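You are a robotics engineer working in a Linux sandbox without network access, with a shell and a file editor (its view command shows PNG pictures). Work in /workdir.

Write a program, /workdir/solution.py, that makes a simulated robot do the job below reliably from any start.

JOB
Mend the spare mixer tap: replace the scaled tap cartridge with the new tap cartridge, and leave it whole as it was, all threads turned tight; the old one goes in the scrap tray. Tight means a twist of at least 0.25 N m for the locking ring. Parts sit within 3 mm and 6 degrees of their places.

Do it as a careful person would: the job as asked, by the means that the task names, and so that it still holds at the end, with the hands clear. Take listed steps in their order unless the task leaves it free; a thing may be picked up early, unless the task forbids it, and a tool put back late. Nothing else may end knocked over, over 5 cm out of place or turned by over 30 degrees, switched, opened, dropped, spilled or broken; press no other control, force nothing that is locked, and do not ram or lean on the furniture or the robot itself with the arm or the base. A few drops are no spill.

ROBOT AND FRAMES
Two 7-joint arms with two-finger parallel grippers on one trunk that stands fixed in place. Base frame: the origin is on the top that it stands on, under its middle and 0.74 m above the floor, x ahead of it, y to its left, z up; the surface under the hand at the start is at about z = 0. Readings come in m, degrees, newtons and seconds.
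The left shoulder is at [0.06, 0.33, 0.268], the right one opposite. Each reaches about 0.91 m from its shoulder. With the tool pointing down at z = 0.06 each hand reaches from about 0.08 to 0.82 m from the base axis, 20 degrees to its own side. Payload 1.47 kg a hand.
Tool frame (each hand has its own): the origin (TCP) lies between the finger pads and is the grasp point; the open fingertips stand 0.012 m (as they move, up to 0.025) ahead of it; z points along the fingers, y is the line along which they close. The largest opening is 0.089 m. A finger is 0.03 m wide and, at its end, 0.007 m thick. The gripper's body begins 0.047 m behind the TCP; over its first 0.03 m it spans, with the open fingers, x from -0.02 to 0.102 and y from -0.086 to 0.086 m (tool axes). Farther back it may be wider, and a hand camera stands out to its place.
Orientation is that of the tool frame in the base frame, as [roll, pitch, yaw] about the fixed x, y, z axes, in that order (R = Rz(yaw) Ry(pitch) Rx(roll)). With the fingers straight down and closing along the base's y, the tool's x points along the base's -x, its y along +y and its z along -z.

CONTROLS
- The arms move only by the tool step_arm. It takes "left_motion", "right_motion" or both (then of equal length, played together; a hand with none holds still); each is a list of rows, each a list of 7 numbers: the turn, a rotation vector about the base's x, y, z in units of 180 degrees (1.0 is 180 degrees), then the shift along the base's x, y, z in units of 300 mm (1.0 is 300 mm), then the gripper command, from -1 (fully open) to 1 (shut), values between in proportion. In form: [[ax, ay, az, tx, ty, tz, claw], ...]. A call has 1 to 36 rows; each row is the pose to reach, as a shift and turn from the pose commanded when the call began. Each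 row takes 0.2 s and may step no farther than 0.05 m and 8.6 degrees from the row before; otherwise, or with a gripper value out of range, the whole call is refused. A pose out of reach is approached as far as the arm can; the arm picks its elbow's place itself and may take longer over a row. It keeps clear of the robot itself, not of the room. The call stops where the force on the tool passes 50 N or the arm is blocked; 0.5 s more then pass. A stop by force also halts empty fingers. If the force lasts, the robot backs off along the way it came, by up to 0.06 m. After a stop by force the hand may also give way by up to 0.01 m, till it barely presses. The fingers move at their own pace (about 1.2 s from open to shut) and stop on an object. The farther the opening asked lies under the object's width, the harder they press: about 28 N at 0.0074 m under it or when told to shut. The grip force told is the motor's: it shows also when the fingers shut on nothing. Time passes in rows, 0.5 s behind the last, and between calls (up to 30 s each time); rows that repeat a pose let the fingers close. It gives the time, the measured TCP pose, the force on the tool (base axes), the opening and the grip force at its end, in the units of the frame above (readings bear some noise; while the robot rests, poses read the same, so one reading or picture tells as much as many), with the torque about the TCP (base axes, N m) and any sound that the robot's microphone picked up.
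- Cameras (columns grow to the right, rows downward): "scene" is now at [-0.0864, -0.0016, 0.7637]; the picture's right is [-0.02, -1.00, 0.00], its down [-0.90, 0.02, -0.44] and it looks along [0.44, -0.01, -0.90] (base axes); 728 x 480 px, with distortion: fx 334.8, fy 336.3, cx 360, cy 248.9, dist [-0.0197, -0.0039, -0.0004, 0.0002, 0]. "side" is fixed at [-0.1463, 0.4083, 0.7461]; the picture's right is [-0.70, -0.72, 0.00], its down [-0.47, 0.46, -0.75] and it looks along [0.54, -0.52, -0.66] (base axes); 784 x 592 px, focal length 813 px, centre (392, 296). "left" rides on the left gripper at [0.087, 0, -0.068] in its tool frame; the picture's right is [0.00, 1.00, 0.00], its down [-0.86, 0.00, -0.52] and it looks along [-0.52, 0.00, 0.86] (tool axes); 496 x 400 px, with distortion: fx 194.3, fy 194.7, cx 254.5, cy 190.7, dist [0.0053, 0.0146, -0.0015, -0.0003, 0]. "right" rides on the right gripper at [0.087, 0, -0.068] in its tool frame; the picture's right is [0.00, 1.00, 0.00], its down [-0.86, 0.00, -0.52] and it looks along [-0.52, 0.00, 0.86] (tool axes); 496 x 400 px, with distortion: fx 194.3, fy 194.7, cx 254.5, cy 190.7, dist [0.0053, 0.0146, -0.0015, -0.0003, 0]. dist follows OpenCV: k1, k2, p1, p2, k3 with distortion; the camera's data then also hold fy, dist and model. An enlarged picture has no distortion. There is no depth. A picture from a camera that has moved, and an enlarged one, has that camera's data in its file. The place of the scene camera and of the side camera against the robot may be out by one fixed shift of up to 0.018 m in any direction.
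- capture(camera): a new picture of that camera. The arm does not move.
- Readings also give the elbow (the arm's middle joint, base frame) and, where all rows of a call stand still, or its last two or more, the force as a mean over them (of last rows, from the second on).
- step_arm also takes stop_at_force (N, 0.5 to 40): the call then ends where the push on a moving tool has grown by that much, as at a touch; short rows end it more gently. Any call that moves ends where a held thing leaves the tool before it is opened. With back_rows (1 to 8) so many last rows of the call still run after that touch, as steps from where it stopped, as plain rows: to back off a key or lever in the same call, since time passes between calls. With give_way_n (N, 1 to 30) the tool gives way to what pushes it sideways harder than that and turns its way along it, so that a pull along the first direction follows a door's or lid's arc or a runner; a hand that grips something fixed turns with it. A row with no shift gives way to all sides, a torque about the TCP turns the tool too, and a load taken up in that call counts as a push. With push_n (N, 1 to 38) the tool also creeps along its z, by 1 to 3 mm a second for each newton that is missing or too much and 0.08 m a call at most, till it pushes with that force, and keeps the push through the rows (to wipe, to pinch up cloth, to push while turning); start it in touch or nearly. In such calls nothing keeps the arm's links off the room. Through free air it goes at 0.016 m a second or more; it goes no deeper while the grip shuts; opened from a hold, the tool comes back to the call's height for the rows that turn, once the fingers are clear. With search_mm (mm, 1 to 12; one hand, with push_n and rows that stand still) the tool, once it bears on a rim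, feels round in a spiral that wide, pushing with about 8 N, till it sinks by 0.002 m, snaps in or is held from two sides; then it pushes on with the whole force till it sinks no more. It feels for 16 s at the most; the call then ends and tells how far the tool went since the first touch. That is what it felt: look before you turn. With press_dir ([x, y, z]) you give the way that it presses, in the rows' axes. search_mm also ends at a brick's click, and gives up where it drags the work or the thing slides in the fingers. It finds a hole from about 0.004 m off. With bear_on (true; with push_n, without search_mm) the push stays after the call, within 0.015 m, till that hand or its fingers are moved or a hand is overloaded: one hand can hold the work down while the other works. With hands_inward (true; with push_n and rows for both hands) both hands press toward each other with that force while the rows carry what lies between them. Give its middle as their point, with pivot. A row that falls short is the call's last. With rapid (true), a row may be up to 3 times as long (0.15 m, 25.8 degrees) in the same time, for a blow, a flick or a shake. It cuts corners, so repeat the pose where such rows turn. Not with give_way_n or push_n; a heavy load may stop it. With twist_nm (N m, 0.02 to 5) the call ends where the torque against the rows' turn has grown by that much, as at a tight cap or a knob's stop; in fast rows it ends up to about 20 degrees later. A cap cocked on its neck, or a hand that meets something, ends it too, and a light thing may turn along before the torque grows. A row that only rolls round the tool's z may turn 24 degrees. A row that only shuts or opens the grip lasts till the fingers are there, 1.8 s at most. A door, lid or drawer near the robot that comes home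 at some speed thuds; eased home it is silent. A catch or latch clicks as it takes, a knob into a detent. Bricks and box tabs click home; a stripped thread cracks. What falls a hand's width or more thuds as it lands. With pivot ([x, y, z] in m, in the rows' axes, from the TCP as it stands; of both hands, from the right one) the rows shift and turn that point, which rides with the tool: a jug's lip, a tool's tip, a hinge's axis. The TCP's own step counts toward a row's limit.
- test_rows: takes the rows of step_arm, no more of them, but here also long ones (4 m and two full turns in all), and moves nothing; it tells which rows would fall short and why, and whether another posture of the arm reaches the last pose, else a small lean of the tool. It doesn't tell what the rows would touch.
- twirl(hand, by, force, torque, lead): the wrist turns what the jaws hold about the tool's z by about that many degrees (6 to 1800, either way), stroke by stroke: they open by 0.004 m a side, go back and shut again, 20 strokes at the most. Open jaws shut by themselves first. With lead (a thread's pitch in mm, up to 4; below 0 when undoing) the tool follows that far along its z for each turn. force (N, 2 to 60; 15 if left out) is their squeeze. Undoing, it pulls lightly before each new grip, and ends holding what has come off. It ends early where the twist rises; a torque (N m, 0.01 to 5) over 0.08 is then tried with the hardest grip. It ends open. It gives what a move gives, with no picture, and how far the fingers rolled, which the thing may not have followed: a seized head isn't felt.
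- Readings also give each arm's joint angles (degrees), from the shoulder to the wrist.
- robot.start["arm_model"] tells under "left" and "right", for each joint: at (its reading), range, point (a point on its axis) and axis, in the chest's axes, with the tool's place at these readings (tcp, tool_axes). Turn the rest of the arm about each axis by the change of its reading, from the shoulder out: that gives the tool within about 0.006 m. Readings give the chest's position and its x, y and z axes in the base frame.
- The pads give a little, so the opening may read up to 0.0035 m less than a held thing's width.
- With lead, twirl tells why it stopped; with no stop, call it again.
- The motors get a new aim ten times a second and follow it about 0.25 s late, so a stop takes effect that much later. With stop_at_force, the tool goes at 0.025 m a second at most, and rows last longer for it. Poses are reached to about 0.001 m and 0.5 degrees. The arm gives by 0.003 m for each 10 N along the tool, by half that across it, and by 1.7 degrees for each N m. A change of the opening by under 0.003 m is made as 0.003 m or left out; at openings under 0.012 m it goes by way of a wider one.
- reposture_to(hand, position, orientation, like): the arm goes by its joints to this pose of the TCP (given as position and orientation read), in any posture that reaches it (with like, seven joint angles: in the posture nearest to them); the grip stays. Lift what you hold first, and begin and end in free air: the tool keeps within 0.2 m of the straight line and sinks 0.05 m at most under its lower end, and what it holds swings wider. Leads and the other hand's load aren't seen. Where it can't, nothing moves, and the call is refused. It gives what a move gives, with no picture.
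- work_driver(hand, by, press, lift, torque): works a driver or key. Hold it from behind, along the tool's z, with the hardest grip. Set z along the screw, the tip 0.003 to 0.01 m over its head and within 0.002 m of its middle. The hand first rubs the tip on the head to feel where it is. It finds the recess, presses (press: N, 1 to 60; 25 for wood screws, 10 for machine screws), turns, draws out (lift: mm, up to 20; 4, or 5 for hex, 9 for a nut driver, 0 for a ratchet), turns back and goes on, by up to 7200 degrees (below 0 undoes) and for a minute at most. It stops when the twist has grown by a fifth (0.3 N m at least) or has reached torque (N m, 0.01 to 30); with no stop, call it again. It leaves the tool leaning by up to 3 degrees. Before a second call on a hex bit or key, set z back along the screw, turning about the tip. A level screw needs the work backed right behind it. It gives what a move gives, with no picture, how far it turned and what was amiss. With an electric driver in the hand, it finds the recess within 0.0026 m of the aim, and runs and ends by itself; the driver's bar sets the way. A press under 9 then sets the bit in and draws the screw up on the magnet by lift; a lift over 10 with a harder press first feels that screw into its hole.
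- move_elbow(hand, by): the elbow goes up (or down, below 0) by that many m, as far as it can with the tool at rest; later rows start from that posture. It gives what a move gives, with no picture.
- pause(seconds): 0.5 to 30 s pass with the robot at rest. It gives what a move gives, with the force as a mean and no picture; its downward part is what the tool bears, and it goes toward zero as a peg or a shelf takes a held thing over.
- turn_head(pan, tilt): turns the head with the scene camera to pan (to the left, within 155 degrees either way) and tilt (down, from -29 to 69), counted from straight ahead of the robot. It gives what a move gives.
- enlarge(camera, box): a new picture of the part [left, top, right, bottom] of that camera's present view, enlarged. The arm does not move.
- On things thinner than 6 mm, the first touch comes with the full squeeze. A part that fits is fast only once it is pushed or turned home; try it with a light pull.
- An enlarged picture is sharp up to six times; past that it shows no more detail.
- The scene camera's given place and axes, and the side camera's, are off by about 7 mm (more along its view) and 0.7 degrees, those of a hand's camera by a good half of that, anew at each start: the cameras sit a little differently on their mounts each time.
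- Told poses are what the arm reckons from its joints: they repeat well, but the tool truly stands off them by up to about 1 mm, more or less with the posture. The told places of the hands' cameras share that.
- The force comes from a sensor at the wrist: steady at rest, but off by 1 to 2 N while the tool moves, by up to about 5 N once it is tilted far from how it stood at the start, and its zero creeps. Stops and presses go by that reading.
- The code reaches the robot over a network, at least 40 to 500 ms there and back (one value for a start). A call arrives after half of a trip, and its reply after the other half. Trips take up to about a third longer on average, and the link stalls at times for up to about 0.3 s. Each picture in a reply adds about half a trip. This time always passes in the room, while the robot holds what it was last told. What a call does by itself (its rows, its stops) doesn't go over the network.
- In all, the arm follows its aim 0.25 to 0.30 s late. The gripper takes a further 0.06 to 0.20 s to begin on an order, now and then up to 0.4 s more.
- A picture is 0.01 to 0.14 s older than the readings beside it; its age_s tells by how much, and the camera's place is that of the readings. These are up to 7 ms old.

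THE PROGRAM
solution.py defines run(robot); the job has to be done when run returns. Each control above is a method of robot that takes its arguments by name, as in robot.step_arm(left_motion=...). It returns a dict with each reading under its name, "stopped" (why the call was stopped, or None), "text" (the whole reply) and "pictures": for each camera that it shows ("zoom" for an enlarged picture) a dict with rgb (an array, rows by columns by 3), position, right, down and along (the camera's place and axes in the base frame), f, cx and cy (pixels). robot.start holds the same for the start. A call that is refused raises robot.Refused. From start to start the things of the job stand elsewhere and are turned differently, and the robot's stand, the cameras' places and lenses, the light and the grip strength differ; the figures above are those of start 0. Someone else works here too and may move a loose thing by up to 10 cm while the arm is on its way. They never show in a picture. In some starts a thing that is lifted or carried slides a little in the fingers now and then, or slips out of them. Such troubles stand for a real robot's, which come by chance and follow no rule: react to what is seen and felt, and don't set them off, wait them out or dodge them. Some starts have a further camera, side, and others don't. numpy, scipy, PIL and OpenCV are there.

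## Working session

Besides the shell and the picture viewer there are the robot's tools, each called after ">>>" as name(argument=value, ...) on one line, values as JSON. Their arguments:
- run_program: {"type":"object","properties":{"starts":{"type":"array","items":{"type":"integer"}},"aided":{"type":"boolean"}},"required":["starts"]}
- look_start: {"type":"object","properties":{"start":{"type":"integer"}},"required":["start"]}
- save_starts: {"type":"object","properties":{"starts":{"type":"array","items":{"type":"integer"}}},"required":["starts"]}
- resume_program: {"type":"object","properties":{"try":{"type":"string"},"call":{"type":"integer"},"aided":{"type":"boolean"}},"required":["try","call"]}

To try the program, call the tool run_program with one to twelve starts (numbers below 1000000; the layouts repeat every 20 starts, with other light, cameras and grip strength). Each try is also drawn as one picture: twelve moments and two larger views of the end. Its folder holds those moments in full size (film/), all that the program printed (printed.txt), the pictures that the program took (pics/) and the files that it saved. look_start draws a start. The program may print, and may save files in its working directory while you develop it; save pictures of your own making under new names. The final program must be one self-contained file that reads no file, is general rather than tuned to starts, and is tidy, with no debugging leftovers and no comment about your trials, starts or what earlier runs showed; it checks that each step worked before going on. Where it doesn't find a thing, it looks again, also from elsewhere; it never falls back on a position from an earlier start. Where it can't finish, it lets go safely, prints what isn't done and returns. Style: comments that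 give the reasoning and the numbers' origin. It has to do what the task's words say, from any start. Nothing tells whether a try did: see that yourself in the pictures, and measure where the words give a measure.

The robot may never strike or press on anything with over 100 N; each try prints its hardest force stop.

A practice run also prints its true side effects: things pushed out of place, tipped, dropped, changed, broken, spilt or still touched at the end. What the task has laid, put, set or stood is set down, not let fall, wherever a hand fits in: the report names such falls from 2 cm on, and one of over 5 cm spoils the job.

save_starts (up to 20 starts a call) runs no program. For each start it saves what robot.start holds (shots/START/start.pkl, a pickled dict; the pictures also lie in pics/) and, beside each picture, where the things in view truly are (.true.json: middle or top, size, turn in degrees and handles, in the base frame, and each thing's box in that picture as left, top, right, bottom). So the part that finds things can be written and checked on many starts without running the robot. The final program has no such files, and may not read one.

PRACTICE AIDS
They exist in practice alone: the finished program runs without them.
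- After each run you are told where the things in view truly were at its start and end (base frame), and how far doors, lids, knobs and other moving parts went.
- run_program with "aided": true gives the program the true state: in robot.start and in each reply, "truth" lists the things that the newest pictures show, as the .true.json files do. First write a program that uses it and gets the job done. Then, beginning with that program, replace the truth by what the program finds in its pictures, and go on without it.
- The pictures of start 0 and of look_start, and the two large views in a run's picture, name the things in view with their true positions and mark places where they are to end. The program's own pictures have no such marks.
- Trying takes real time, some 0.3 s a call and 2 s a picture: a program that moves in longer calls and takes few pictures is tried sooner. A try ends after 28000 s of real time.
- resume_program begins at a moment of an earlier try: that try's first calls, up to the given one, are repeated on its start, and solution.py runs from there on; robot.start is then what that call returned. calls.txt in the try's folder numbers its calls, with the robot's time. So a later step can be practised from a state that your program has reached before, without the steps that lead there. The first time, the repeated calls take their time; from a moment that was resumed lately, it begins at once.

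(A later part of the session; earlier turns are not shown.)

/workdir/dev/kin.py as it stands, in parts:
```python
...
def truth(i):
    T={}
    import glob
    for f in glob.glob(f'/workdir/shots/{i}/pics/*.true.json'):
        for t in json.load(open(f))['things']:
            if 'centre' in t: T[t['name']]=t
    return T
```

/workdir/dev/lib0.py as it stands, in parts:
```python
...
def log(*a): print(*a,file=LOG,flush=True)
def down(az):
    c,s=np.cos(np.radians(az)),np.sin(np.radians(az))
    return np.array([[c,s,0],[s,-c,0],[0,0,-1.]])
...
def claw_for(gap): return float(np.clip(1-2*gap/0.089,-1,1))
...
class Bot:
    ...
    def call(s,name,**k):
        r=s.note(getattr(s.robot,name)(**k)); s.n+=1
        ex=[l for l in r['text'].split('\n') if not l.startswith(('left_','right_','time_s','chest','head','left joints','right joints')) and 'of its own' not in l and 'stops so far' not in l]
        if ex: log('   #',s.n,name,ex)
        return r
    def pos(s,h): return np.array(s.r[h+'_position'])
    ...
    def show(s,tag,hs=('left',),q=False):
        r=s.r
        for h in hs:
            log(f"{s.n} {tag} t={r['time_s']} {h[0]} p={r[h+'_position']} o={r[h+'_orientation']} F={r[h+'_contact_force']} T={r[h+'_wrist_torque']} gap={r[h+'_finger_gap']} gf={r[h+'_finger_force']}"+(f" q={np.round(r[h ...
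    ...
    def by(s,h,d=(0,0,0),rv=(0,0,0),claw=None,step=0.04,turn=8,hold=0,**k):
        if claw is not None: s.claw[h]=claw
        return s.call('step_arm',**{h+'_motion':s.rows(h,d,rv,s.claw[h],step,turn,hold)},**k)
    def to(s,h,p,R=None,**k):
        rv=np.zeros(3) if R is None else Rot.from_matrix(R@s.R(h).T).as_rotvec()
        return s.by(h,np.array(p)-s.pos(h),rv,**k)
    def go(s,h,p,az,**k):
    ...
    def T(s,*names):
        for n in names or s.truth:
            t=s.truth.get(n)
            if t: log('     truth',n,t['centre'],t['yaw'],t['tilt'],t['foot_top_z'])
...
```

View /workdir/pics/a.png

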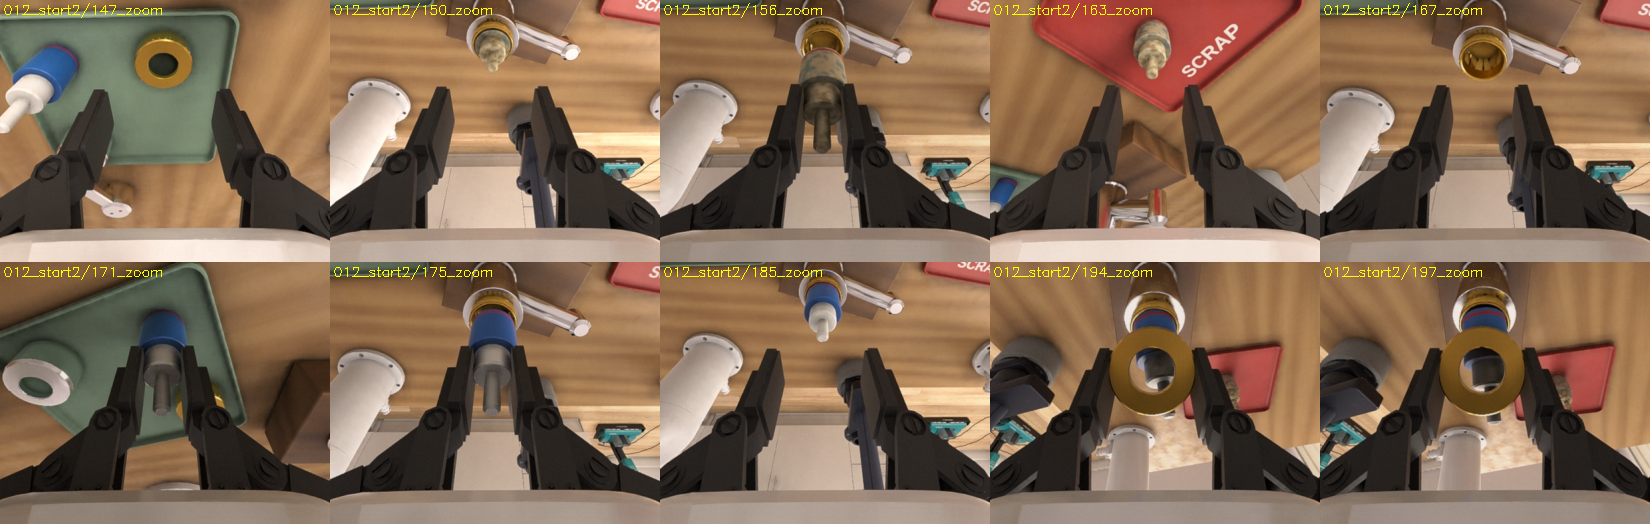

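```bash
cd /workdir; sed -n 136,140p runs/012_start2/calls.txt; cat dev/lib0.py > solution.py; cat >> solution.py <<'EOF'
def run(robot):
    b=Bot(robot); b.call('capture',camera='left')
    b.by('left',[0,0,-0.05],step=0.003,stop_at_force=4); b.show('in'); b.T('new tap cartridge')
    for i in range(40):
        F=b.F('left'); 
        b.by('left',[F[0]*0.0001,(F[1]-0.7)*0.0001,-0.0015],hold=2); log(b.r['left_position'],b.r['left_orientation'],b.r['left_contact_force'],b.r['left_wrist_torque'],b.truth['new tap cartridge']['centre'],b.truth['new tap cartridge']['tilt'])
        if b.F('left')[2]>32: break
    for i in range(12):
        F=b.F('left'); 
        b.by('left',[F[0]*0.0001,(F[1]-0.7)*0.0001,0.002],hold=2); log(b.r['left_position'],b.r['left_orientation'],b.r['left_contact_force'],b.r['left_wrist_torque'],b.truth['new tap cartridge']['centre'],b.truth['new tap cartridge']['tilt'])
        if b.F('left')[2]<-14: break
EOF
```

```text
136 297.4 s step_arm
137 298.4 s step_arm
138 298.6 s enlarge
139 300.6 s step_arm
140 302.0 s step_arm
```

>>> resume_program(try="012_start2", call=138, aided=true)

```text
start 2: the program ran to its end; ended at 371 s after 52 calls; force stops 0; side effects: tap cartridge is still touched; picture: runs/013_start2/film.png
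truly, at the start (base frame, m): spare mixer tap middle [0.26, 0.052, 0.074], turned -109.0 degrees; new tap cartridge middle [0.424, 0.22, 0.042], turned -89.0 degrees; dome cover middle [0.269, 0.08, 0.148], turned -109.0 degrees; tap handle middle [0.259, 0.048, 0.182], turned -109.0 degrees; scrap tray top [0.334, -0.206, 0.004], turned -100.0 degrees; leaflet middle [0.61, 0.047, 0.133], turned -86.0 degrees; scrap tray middle [0.334, -0.206, 0.006], turned -100.0 degrees; parts tray middle [0.368, 0.274, 0.006], turned -89.0 degrees
truly, at the end (base frame, m): spare mixer tap middle [0.259, 0.052, 0.074], turned -109.0 degrees; new tap cartridge middle [0.268, 0.081, 0.15], turned -69.0 degrees; locking ring middle [0.33, 0.215, 0.013], turned 107.0 degrees; dome cover middle [0.42, 0.331, 0.018], turned -110.0 degrees; tap handle middle [0.417, 0.433, 0.016], turned -59.0 degrees; scaled tap cartridge middle [0.334, -0.18, 0.042], turned -169.0 degrees; scrap tray top [0.334, -0.206, 0.004], turned -100.0 degrees; parts tray middle [0.368, 0.274, 0.006], turned -89.0 degrees; scrap tray middle [0.334, -0.206, 0.006], turned -100.0 degrees; leaflet middle [0.61, 0.047, 0.133], turned -86.0 degrees
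```

```bash
cd /workdir; d=$(ls -d runs/* | tail -1); cut -c1-200 $d/log.txt | grep -v "tray\|leaflet" | sed 's/the force on the tool changed.*//'; tail -1 $d/calls.txt
```

```text
   # 1 capture ['taken']
   # 2 step_arm ["stopped in row 5 (left hand): 
2 in t=301.1 l p=[0.2694, 0.0802, 0.2114] o=[-179.7, -0.1, 0.2] F=[-0.6, 1.0, -0.7] T=[-0.13, 0.01, -0.02] gap=0.024 gf=28.0
     truth new tap cartridge [0.27, 0.08, 0.183] -69.0 0 [0.145, 0.221]
[0.2693, 0.0801, 0.2111] [-179.8, -0.1, 0.2] [-0.6, 1.2, 1.1] [-0.15, 0.0, -0.02] [0.27, 0.08, 0.183] 0
[0.2693, 0.0801, 0.2111] [-179.7, -0.1, 0.2] [-1.7, 2.5, 4.6] [-0.11, 0.03, -0.02] [0.27, 0.08, 0.183] 0
[0.2694, 0.08, 0.2111] [-179.7, -0.1, 0.2] [-2.2, 3.3, 6.6] [-0.08, 0.08, -0.02] [0.27, 0.08, 0.183] 0
[0.2696, 0.0799, 0.211] [-179.6, -0.1, 0.2] [-3.2, 4.5, 10.5] [0.03, 0.11, -0.02] [0.27, 0.08, 0.183] 0
[0.2694, 0.0801, 0.2109] [-179.8, -0.3, 0.2] [-1.9, 3.2, 11.3] [-0.05, 0.1, 0.0] [0.27, 0.08, 0.183] 0
[0.2698, 0.0801, 0.2099] [-179.8, -0.3, 0.2] [-1.9, 3.0, 12.8] [-0.01, 0.1, 0.0] [0.27, 0.08, 0.181] 0
[0.2697, 0.08, 0.2086] [-179.9, -0.3, 0.2] [-1.9, 3.0, 12.9] [-0.03, 0.08, 0.01] [0.27, 0.08, 0.18] 0
[0.2695, 0.0799, 0.2077] [-179.9, -0.5, 0.3] [-0.5, 3.4, 12.3] [-0.05, 0.02, 0.01] [0.27, 0.08, 0.179] 0
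[0.2695, 0.0803, 0.206] [179.9, -0.6, 0.2] [-0.5, 2.0, 12.5] [-0.13, 0.07, 0.0] [0.27, 0.08, 0.178] 0
[0.2695, 0.0803, 0.2057] [179.9, -0.6, 0.2] [-1.8, 3.0, 15.4] [-0.14, 0.06, -0.01] [0.27, 0.08, 0.177] 0
[0.2695, 0.0803, 0.2057] [179.9, -0.6, 0.2] [-2.7, 3.8, 18.0] [-0.1, 0.09, -0.01] [0.27, 0.08, 0.177] 0
[0.2697, 0.0802, 0.2055] [-180.0, -0.6, 0.2] [-3.0, 4.2, 19.4] [-0.05, 0.09, 0.0] [0.27, 0.08, 0.177] 1
[0.2695, 0.0803, 0.2039] [179.7, -0.8, 0.2] [-0.6, 1.5, 18.1] [-0.18, 0.04, 0.0] [0.27, 0.08, 0.176] 0
[0.2696, 0.0804, 0.2028] [179.6, -0.8, 0.2] [-0.5, 1.2, 18.2] [-0.19, -0.02, 0.0] [0.27, 0.08, 0.174] 0
[0.2695, 0.0805, 0.2005] [179.6, -0.8, 0.2] [-0.8, 1.3, 18.7] [-0.15, -0.03, 0.0] [0.27, 0.08, 0.172] 0
[0.2697, 0.0804, 0.1993] [179.6, -0.8, 0.2] [-0.8, 1.5, 18.6] [-0.15, 0.03, 0.0] [0.27, 0.08, 0.171] 0
[0.2697, 0.0803, 0.1981] [179.7, -0.8, 0.2] [-1.0, 1.7, 18.6] [-0.13, 0.01, 0.0] [0.27, 0.08, 0.17] 1
[0.2696, 0.0803, 0.196] [179.7, -0.8, 0.2] [-1.0, 1.8, 18.7] [-0.14, 0.04, 0.0] [0.27, 0.08, 0.168] 1
[0.2695, 0.0805, 0.1949] [179.7, -0.8, 0.2] [-0.9, 1.7, 18.4] [-0.14, 0.02, 0.0] [0.27, 0.08, 0.167] 1
[0.2695, 0.0804, 0.1936] [179.7, -0.8, 0.2] [-0.7, 1.5, 18.2] [-0.13, 0.03, 0.0] [0.27, 0.08, 0.165] 1
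[0.2693, 0.0804, 0.1923] [179.6, -1.0, 0.2] [0.9, 1.3, 18.0] [-0.15, -0.1, 0.01] [0.27, 0.08, 0.164] 0
[0.2695, 0.0802, 0.1904] [179.7, -0.8, 0.2] [-0.4, 1.5, 18.1] [-0.15, 0.01, 0.0] [0.27, 0.08, 0.162] 1
[0.2695, 0.0804, 0.1889] [179.7, -0.8, 0.2] [-0.9, 1.6, 18.4] [-0.13, 0.0, 0.0] [0.27, 0.08, 0.161] 1
[0.2695, 0.0802, 0.1868] [179.7, -0.9, 0.2] [-0.4, 1.2, 17.8] [-0.13, -0.01, -0.02] [0.27, 0.08, 0.159] 1
[0.2695, 0.0807, 0.1857] [179.5, -0.8, 0.2] [-0.6, -0.4, 18.0] [-0.18, 0.0, -0.02] [0.27, 0.08, 0.157] 1
[0.2693, 0.0803, 0.1846] [179.6, -1.0, 0.2] [0.7, 1.2, 18.0] [-0.14, -0.15, -0.01] [0.27, 0.08, 0.156] 0
[0.2694, 0.0803, 0.1828] [179.7, -0.8, 0.2] [-0.6, 1.4, 18.2] [-0.12, -0.03, 0.0] [0.27, 0.08, 0.155] 1
[0.2693, 0.0803, 0.1819] [179.5, -0.8, 0.2] [-0.9, 0.5, 17.9] [-0.22, 0.06, 0.0] [0.27, 0.08, 0.153] 1
[0.2692, 0.0802, 0.1797] [179.6, -1.0, 0.2] [0.7, 1.7, 18.1] [-0.13, -0.05, -0.01] [0.27, 0.08, 0.151] 0
[0.2693, 0.0805, 0.1786] [179.5, -0.7, 0.1] [-1.5, 0.5, 19.1] [-0.11, -0.02, 0.01] [0.27, 0.08, 0.15] 1
[0.2692, 0.0804, 0.1785] [179.5, -0.8, 0.1] [-0.7, 1.6, 22.0] [-0.06, -0.03, 0.0] [0.27, 0.08, 0.15] 1
[0.2692, 0.0804, 0.1785] [179.5, -0.8, 0.1] [-1.5, 2.3, 24.2] [-0.1, -0.02, 0.01] [0.27, 0.08, 0.15] 1
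[0.2691, 0.0803, 0.1784] [179.5, -0.9, 0.2] [-3.1, 3.9, 28.2] [-0.05, -0.01, 0.02] [0.27, 0.08, 0.15] 0
[0.2693, 0.0804, 0.1774] [179.5, -0.9, 0.2] [-2.9, 4.0, 28.9] [-0.04, -0.01, 0.03] [0.27, 0.08, 0.15] 0
[0.2691, 0.0804, 0.1773] [179.4, -1.1, 0.2] [-1.2, 1.9, 29.3] [-0.07, -0.07, 0.0] [0.27, 0.08, 0.15] 0
[0.2691, 0.0802, 0.1752] [179.4, -1.1, 0.2] [-0.8, 2.3, 29.7] [-0.06, -0.02, 0.01] [0.27, 0.08, 0.15] 0
[0.2691, 0.0802, 0.1752] [179.4, -1.1, 0.2] [-1.6, 3.1, 31.6] [-0.05, 0.01, 0.01] [0.27, 0.08, 0.15] 0
[0.2691, 0.0801, 0.1752] [179.5, -1.1, 0.2] [-3.3, 4.5, 36.2] [0.08, 0.04, 0.02] [0.27, 0.08, 0.15] 0
[0.2691, 0.0801, 0.1752] [179.5, -1.1, 0.2] [-1.7, -0.4, 30.7] [0.04, -0.02, 0.06] [0.27, 0.08, 0.15] 0
[0.2691, 0.0802, 0.1751] [179.5, -1.1, 0.2] [3.2, 0.4, 25.7] [-0.07, -0.09, 0.03] [0.27, 0.08, 0.15] 0
[0.2691, 0.0802, 0.1751] [179.5, -1.1, 0.2] [2.0, -0.9, 23.3] [0.07, 0.03, -0.02] [0.27, 0.08, 0.15] 0
[0.2691, 0.0802, 0.1751] [179.5, -1.0, 0.2] [3.8, -3.2, 17.6] [-0.19, -0.17, 0.02] [0.27, 0.08, 0.15] 0
[0.269, 0.0802, 0.1751] [179.5, -1.0, 0.2] [5.3, -4.8, 13.8] [-0.08, -0.16, 0.0] [0.27, 0.08, 0.15] 0
[0.2691, 0.0802, 0.1751] [179.5, -0.9, 0.1] [4.3, -3.6, 11.1] [-0.13, -0.15, -0.09] [0.27, 0.08, 0.15] 0
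[0.269, 0.0803, 0.1752] [179.5, -0.9, 0.1] [5.9, -5.1, 6.5] [-0.26, -0.21, -0.04] [0.27, 0.08, 0.15] 0
[0.2691, 0.0803, 0.1752] [179.5, -0.8, 0.1] [4.9, -4.1, 3.4] [-0.38, -0.25, 0.02] [0.27, 0.08, 0.15] 0
[0.2688, 0.0807, 0.1752] [179.6, -0.6, 0.1] [3.7, -2.3, 1.6] [-0.36, -0.18, 0.01] [0.269, 0.08, 0.15] 0
[0.269, 0.0809, 0.1752] [179.6, -0.5, 0.1] [5.1, -4.1, -3.1] [-0.35, -0.2, -0.03] [0.269, 0.081, 0.15] 0
[0.2689, 0.0811, 0.1752] [179.8, -0.3, 0.2] [4.2, -3.4, -5.9] [-0.37, -0.17, -0.02] [0.269, 0.081, 0.15] 0
[0.2681, 0.0815, 0.1753] [179.8, -0.2, 0.2] [3.5, -4.2, -9.1] [-0.41, -0.21, -0.02] [0.268, 0.081, 0.15] 0
190 370.7 s step_arm
```

```bash
cd /workdir; cat dev/lib0.py > solution.py; cat >> solution.py <<'EOF'
def run(robot):
    b=Bot(robot); b.call('capture',camera='scene'); b.call('capture',camera='left')
    ax=np.array([0.2686,0.0807]); A=lambda z:np.array([*ax,z])
    Z=lambda: b.call('enlarge',camera='left',box=[154,130,354,400])
    b.by('left',[0,0,-0.003]); b.by('left',claw=claw_for(0.05)); b.by('left',[0,0,0.07]); Z(); b.T('new tap cartridge')
    c=np.array([0.330,0.2152]); b.go('left',[c[0],c[1],0.24],-90,claw=claw_for(0.07)); b.to('left',[c[0],c[1],0.0285],down(-90),step=0.02); b.by('left',claw=1); b.show('ring grip')
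    b.by('left',[0,0,0.2]); b.go('left',A(0.23),70); b.to('left',A(0.22),down(70)); Z(); b.T('locking ring')
    b.to('left',A(0.185),down(70),step=0.005,stop_at_force=3); b.show('on');b.by('left',[0,0,-0.025],step=0.002,stop_at_force=3); b.show('on'); b.T('locking ring'); Z()
    if b.pos('left')[2]>0.172: return
    b.by('left',[0,0,-0.0015],hold=2); b.show('press')
    for i in range(9):
        r=b.by('left',[0,0,-0.001],rv=[0,0,-np.radians(240)],turn=8,twist_nm=0.15); b.show('turned',q=True); b.T('locking ring')
        if r['stopped']: break
        z=b.pos('left')[2]; b.by('left',claw=claw_for(0.06)); b.go('left',A(z),70); b.by('left',claw=1); b.show('grip')
    for i in range(12):
        b.by('left',rv=[0,0,-np.radians(2)],hold=3); b.show('tight'); b.T('locking ring','spare mixer tap')
        if b.r['left_wrist_torque'][2]>0.5: break
EOF
```

```text
(no output)
```

>>> resume_program(try="013_start2", call=190, aided=true)

```text
start 2: the program ran to its end; ended at 510 s after 50 calls; force stops 0; side effects: tap nut is still touched; picture: runs/014_start2/film.png
truly, at the start (base frame, m): spare mixer tap middle [0.26, 0.052, 0.074], turned -109.0 degrees; new tap cartridge middle [0.424, 0.22, 0.042], turned -89.0 degrees; dome cover middle [0.269, 0.08, 0.148], turned -109.0 degrees; tap handle middle [0.259, 0.048, 0.182], turned -109.0 degrees; scrap tray top [0.334, -0.206, 0.004], turned -100.0 degrees; leaflet middle [0.61, 0.047, 0.133], turned -86.0 degrees; scrap tray middle [0.334, -0.206, 0.006], turned -100.0 degrees; parts tray middle [0.368, 0.274, 0.006], turned -89.0 degrees
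truly, at the end (base frame, m): spare mixer tap middle [0.259, 0.052, 0.074], turned -109.0 degrees; new tap cartridge middle [0.269, 0.081, 0.15], turned -69.0 degrees; locking ring middle [0.269, 0.08, 0.146], turned -96.0 degrees; dome cover middle [0.42, 0.331, 0.018], turned -110.0 degrees; tap handle middle [0.417, 0.433, 0.016], turned -59.0 degrees; scaled tap cartridge middle [0.334, -0.18, 0.042], turned -169.0 degrees; scrap tray top [0.334, -0.206, 0.004], turned -100.0 degrees; parts tray middle [0.368, 0.274, 0.006], turned -89.0 degrees; scrap tray middle [0.334, -0.206, 0.006], turned -100.0 degrees; leaflet middle [0.61, 0.047, 0.133], turned -86.0 degrees
```

```bash
cd /workdir; d=$(ls -d runs/* | tail -1); cut -c1-200 $d/log.txt | grep -v "tray\|leaflet" | sed 's/the force on the tool changed.*//'; tail -1 $d/calls.txt
```

```text
   # 1 capture ['taken']
   # 2 capture ['taken']
     truth new tap cartridge [0.269, 0.081, 0.15] -69.0 0 [0.112, 0.188]
9 ring grip t=384.5 l p=[0.3299, 0.2159, 0.0281] o=[-179.7, 0.1, -89.7] F=[-0.3, 0.9, 0.4] T=[-0.11, -0.02, -0.02] gap=0.0476 gf=27.7
     truth locking ring [0.268, 0.081, 0.205] -93.0 0 [0.196, 0.214]
15 on t=395.9 l p=[0.2685, 0.0801, 0.1853] o=[-179.9, 0.0, 70.1] F=[0.0, 1.1, -0.4] T=[-0.16, 0.01, -0.01] gap=0.0476 gf=27.9
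   # 16 step_arm ["stopped in row 11 (left hand): 
16 on t=398.9 l p=[0.2695, 0.0801, 0.1669] o=[-179.9, 0.0, 70.1] F=[0.8, 0.1, -0.7] T=[-0.15, 0.09, -0.04] gap=0.0476 gf=27.1
     truth locking ring [0.269, 0.08, 0.152] -93.0 0 [0.143, 0.161]
18 press t=400.6 l p=[0.2696, 0.0801, 0.1669] o=[-179.9, 0.0, 70.1] F=[-1.5, 2.1, 3.0] T=[-0.17, -0.11, -0.06] gap=0.0476 gf=27.2
19 turned t=407.8 l p=[0.2696, 0.0807, 0.1657] o=[180.0, 0.1, -169.8] F=[3.0, 4.9, 3.5] T=[-0.18, -0.01, 0.03] gap=0.0476 gf=27.3 q=[54, -24, -4, 151, -2, 53, -118]
     truth locking ring [0.269, 0.08, 0.151] 26.0 0 [0.142, 0.16]
23 grip t=419.1 l p=[0.2693, 0.0803, 0.1656] o=[-180.0, 0.1, 69.7] F=[3.5, -1.6, 0.2] T=[-0.15, 0.07, 0.0] gap=0.048 gf=27.7
24 turned t=425.9 l p=[0.2699, 0.0806, 0.1648] o=[179.9, -0.1, -170.4] F=[4.2, -0.4, 0.0] T=[0.15, 0.07, 0.03] gap=0.048 gf=26.5 q=[54, -24, -4, 151, -2, 53, -119]
     truth locking ring [0.269, 0.08, 0.15] 146.0 0 [0.141, 0.159]
28 grip t=437.2 l p=[0.2691, 0.0805, 0.1647] o=[-180.0, 0.1, 69.8] F=[3.5, 1.1, 0.3] T=[-0.2, 0.05, -0.05] gap=0.0472 gf=27.8
29 turned t=444.0 l p=[0.2699, 0.0806, 0.1638] o=[180.0, -0.2, -169.9] F=[3.4, 0.4, 0.3] T=[-0.12, 0.0, 0.02] gap=0.0472 gf=27.1 q=[53, -24, -4, 151, -2, 53, -119]
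     truth locking ring [0.269, 0.08, 0.149] -93.0 0 [0.14, 0.158]
33 grip t=455.4 l p=[0.2694, 0.0811, 0.1639] o=[179.8, 0.2, 69.9] F=[3.1, 1.6, 2.1] T=[-0.13, 0.09, -0.03] gap=0.0476 gf=27.1
34 turned t=462.1 l p=[0.269, 0.0805, 0.163] o=[-180.0, 0.0, -169.8] F=[3.2, -1.2, 1.1] T=[-0.12, 0.06, 0.01] gap=0.0476 gf=27.1 q=[53, -24, -3, 151, -2, 52, -119]
     truth locking ring [0.269, 0.08, 0.148] 27.0 0 [0.139, 0.157]
38 grip t=473.7 l p=[0.2691, 0.0802, 0.1635] o=[179.9, -0.4, 69.8] F=[4.6, -0.1, 0.4] T=[-0.09, 0.43, -0.04] gap=0.048 gf=27.2
39 turned t=480.5 l p=[0.2697, 0.0806, 0.1626] o=[-180.0, 0.0, -170.4] F=[2.4, 3.5, 2.3] T=[-0.28, 0.09, 0.02] gap=0.048 gf=27.5 q=[53, -23, -3, 151, -2, 52, -119]
     truth locking ring [0.269, 0.08, 0.147] 147.0 0 [0.138, 0.156]
43 grip t=492.0 l p=[0.2692, 0.0805, 0.1635] o=[179.8, 0.0, 70.0] F=[5.4, 0.4, 0.4] T=[-0.08, 0.11, -0.02] gap=0.0472 gf=27.5
   # 44 step_arm ['stopped in row 30 (left hand): the torque grew by the amount asked; the commanded pose is now the measured one']
44 turned t=499.4 l p=[0.2695, 0.0807, 0.1628] o=[179.9, -0.2, -164.3] F=[4.4, -1.2, 0.4] T=[-0.12, -0.06, -0.15] gap=0.0472 gf=27.6 q=[52, -23, -2, 151, -1, 52, -114]
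     truth locking ring [0.269, 0.08, 0.146] -87.0 0 [0.137, 0.155]
45 tight t=501.0 l p=[0.2694, 0.0807, 0.1626] o=[179.9, -0.2, -165.7] F=[1.8, 0.0, 0.9] T=[0.39, 0.3, 0.0] gap=0.0472 gf=27.2
     truth locking ring [0.269, 0.08, 0.146] -88.0 0 [0.137, 0.155]
     truth spare mixer tap [0.26, 0.052, 0.074] -109.0 0 [0.0, 0.148]
46 tight t=502.6 l p=[0.2694, 0.0807, 0.1624] o=[179.9, -0.2, -167.6] F=[0.2, 1.8, 2.6] T=[0.27, 0.19, 0.23] gap=0.0472 gf=27.4
     truth locking ring [0.269, 0.08, 0.146] -90.0 0 [0.137, 0.155]
     truth spare mixer tap [0.26, 0.052, 0.074] -109.0 0 [0.0, 0.148]
47 tight t=504.2 l p=[0.2694, 0.0807, 0.1624] o=[179.9, -0.2, -169.3] F=[0.1, 2.0, 0.4] T=[-0.7, -0.11, 0.28] gap=0.0472 gf=27.3
     truth locking ring [0.269, 0.08, 0.146] -91.0 0 [0.137, 0.155]
     truth spare mixer tap [0.26, 0.052, 0.074] -109.0 0 [0.0, 0.148]
48 tight t=505.8 l p=[0.2695, 0.0807, 0.1624] o=[179.9, -0.3, -171.2] F=[0.4, -0.2, 0.5] T=[0.26, 0.17, 0.27] gap=0.0472 gf=27.0
     truth locking ring [0.269, 0.08, 0.146] -93.0 0 [0.137, 0.155]
     truth spare mixer tap [0.26, 0.052, 0.074] -109.0 0 [0.0, 0.148]
49 tight t=508.2 l p=[0.2695, 0.0807, 0.1624] o=[179.9, -0.3, -173.2] F=[0.4, 0.2, 0.5] T=[-0.08, 0.16, 0.26] gap=0.0472 gf=26.9
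     truth locking ring [0.269, 0.08, 0.146] -94.0 0 [0.137, 0.155]
     truth spare mixer tap [0.26, 0.052, 0.074] -109.0 0 [0.0, 0.148]
50 tight t=509.9 l p=[0.2695, 0.0807, 0.1624] o=[179.9, -0.3, -174.8] F=[0.8, -0.6, -0.4] T=[-0.27, -0.03, 0.63] gap=0.0472 gf=27.7
     truth locking ring [0.269, 0.08, 0.146] -96.0 0 [0.137, 0.155]
     truth spare mixer tap [0.259, 0.052, 0.074] -109.0 0 [0.0, 0.148]
240 509.9 s step_arm
```

```bash
cd /workdir; ls; ls runs; cat dev/lib0.py
```

```text
dev
pics
runs
shots
solution.py
start0
002_start1
003_start0
004_start0
005_start6
006_start0
006_start11
006_start7
007_start0
008_start2
009_start2
010_start2
011_start2
012_start2
013_start2
014_start2
import time, numpy as np
from scipy.spatial.transform import Rotation as Rot
LOG=open('log.txt','w')
def log(*a): print(*a,file=LOG,flush=True)
def down(az):
    c,s=np.cos(np.radians(az)),np.sin(np.radians(az))
    return np.array([[c,s,0],[s,-c,0],[0,0,-1.]])
def lean(az,t):
    return Rot.from_rotvec(np.radians(t)*np.array([-np.sin(np.radians(az)),np.cos(np.radians(az)),0])).as_matrix()@down(az)
def wrap(a): return (a+180)%360-180
def claw_for(gap): return float(np.clip(1-2*gap/0.089,-1,1))
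SH={'left':np.array([0.06,0.33]),'right':np.array([0.06,-0.33])}
class Bot:
    def __init__(s,robot):
        s.robot=robot; s.r=robot.start; s.truth={}; s.cams=robot.start.get('pictures')
        s.claw={h:(claw_for(s.r[h+'_finger_gap']) if s.r[h+'_finger_force']<5 else 1.0) for h in ('left','right')}
        s.note(s.r); s.n=0
    def note(s,r):
        if 'left_position' in r: s.r=r
        for t in r.get('truth') or []:
            if 'centre' in t: s.truth[t['name']]=t
        return r
    def call(s,name,**k):
        r=s.note(getattr(s.robot,name)(**k)); s.n+=1
        ex=[l for l in r['text'].split('\n') if not l.startswith(('left_','right_','time_s','chest','head','left joints','right joints')) and 'of its own' not in l and 'stops so far' not in l]
        if ex: log('   #',s.n,name,ex)
        return r
    def pos(s,h): return np.array(s.r[h+'_position'])
    def R(s,h): return Rot.from_euler('xyz',s.r[h+'_orientation'],degrees=True).as_matrix()
    def show(s,tag,hs=('left',),q=False):
        r=s.r
        for h in hs:
            log(f"{s.n} {tag} t={r['time_s']} {h[0]} p={r[h+'_position']} o={r[h+'_orientation']} F={r[h+'_contact_force']} T={r[h+'_wrist_torque']} gap={r[h+'_finger_gap']} gf={r[h+'_finger_force']}"+(f" q={np.round(r[h+'_joint angles']).astype(int).tolist()}" if q else ''))
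    def rows(s,h,d,rv,claw,step=0.04,turn=8,hold=0):
        n=max(1,int(np.ceil(max(np.linalg.norm(d)/step,np.degrees(np.linalg.norm(rv))/turn))))
        rows=[[*map(float,np.array(rv)/np.pi*k/n),*map(float,np.array(d)/0.3*k/n),claw] for k in range(1,n+1)]
        return rows+[rows[-1]]*hold
    def by(s,h,d=(0,0,0),rv=(0,0,0),claw=None,step=0.04,turn=8,hold=0,**k):
        if claw is not None: s.claw[h]=claw
        return s.call('step_arm',**{h+'_motion':s.rows(h,d,rv,s.claw[h],step,turn,hold)},**k)
    def to(s,h,p,R=None,**k):
        rv=np.zeros(3) if R is None else Rot.from_matrix(R@s.R(h).T).as_rotvec()
        return s.by(h,np.array(p)-s.pos(h),rv,**k)
    def go(s,h,p,az,**k):
        # tool-down move, turning the way joint 7 allows
        sg=1 if h=='left' else -1
        arm=lambda p:np.degrees(np.arctan2(p[1]-SH[h][1],p[0]-SH[h][0]))
        x=s.R(h)[:,0]; a0=np.degrees(np.arctan2(x[1],x[0])); guess=arm(s.pos(h))+sg*s.r[h+'_joint angles'][6]
        a0=guess+wrap(a0-guess); a1=arm(p)+wrap(az-arm(p)); p0=s.pos(h)
        n=int(abs(a1-a0)//150)+1
        for i in range(1,n+1): r=s.to(h,p0+(np.array(p)-p0)*i/n,down(a0+(a1-a0)*i/n),**k)
        return r
    def T(s,*names):
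        for n in names or s.truth:
            t=s.truth.get(n)
            if t: log('     truth',n,t['centre'],t['yaw'],t['tilt'],t['foot_top_z'])
    def zoom(s,cam,p,size):
        c=s.cams[cam]
        if cam in('left','right'):
            R=s.R(cam); o=s.pos(cam)+R@np.array([0.087,0,-0.068]); ri=R@np.array([0,1,0]); dn=R@np.array([-0.855,0,-0.5185]); al=R@np.array([-0.5185,0,0.855])
        else: o,ri,dn,al=c['position'],c['right'],c['down'],c['along']
        H,W=c['rgb'].shape[:2]
        d=np.array(p)-o; u=c['cx']+c['f']*d@ri/(d@al); v=c['cy']+c['f']*d@dn/(d@al); h=c['f']*size/2/(d@al)
        return s.call('enlarge',camera=cam,box=[int(max(0,u-h)),int(max(0,v-h)),int(min(W,u+h)),int(min(H,v+h))])
    def F(s,h): return np.array(s.r[h+'_contact_force'])
    def axis(s,n): return np.array(s.truth[n]['centre'])
def hold_pose(ax,az,tilt=46,side=20):
    u=np.array([np.cos(np.radians(az)),np.sin(np.radians(az)),0]); sp=u*np.cos(0.21)+np.array([0,0,np.sin(0.21)])
    R=Rot.from_rotvec(-sp*np.radians(side)).as_matrix()@lean(az,tilt)
    g=np.array([ax[0],ax[1],0.087])+u*0.066
    return g-R[:,2]*0.008,R
def hold(b,ax,az):
    RR=('right',); p,R=hold_pose(ax,az); pre=p-R[:,2]*0.07
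    b.go('right',[pre[0],pre[1],0.36],az+40); b.show('turned',RR,True)
    b.to('right',[pre[0],pre[1],0.30],R); b.show('tilted',RR,True)
    b.to('right',pre,R,step=0.025,claw=claw_for(0.055)); b.show('low',RR,True)
    b.to('right',p,R,step=0.005,stop_at_force=6); b.show('at',RR,True)
    b.by('right',claw=1); b.show('grip',RR,True); b.T('spare mixer tap')
    for want in (8,16,24,24,24):
        e=b.F('right')-[0,0,want]
        b.by('right',e*[0.00012,0.00012,0.00022],hold=2); b.show('press',RR)
    b.T('spare mixer tap')
def pull(b,name):
    z0=b.pos('left')[2]
    for i in range(14):
        r=b.by('left',[0,0,0.0015],hold=2); log('  pull',r['left_position'],r['left_contact_force'],r['right_contact_force'],b.truth['spare mixer tap']['tilt'])
        if r['left_position'][2]-z0>0.002 and abs(r['left_contact_force'][2])<3: break
    b.T('spare mixer tap',name)
def put(b,xy,z,az,gap,name):
    p=b.pos('left'); b.to('left',[p[0],p[1],0.25],step=0.01)
    b.go('left',[*xy,0.25],az); b.to('left',[*xy,z+0.012],down(az),step=0.03)
    b.by('left',[0,0,-0.02],stop_at_force=3,step=0.002); b.show('down',q=True)
    b.by('left',claw=claw_for(gap+0.015)); b.by('left',[0,0,0.06],step=0.02); b.T(name)
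```

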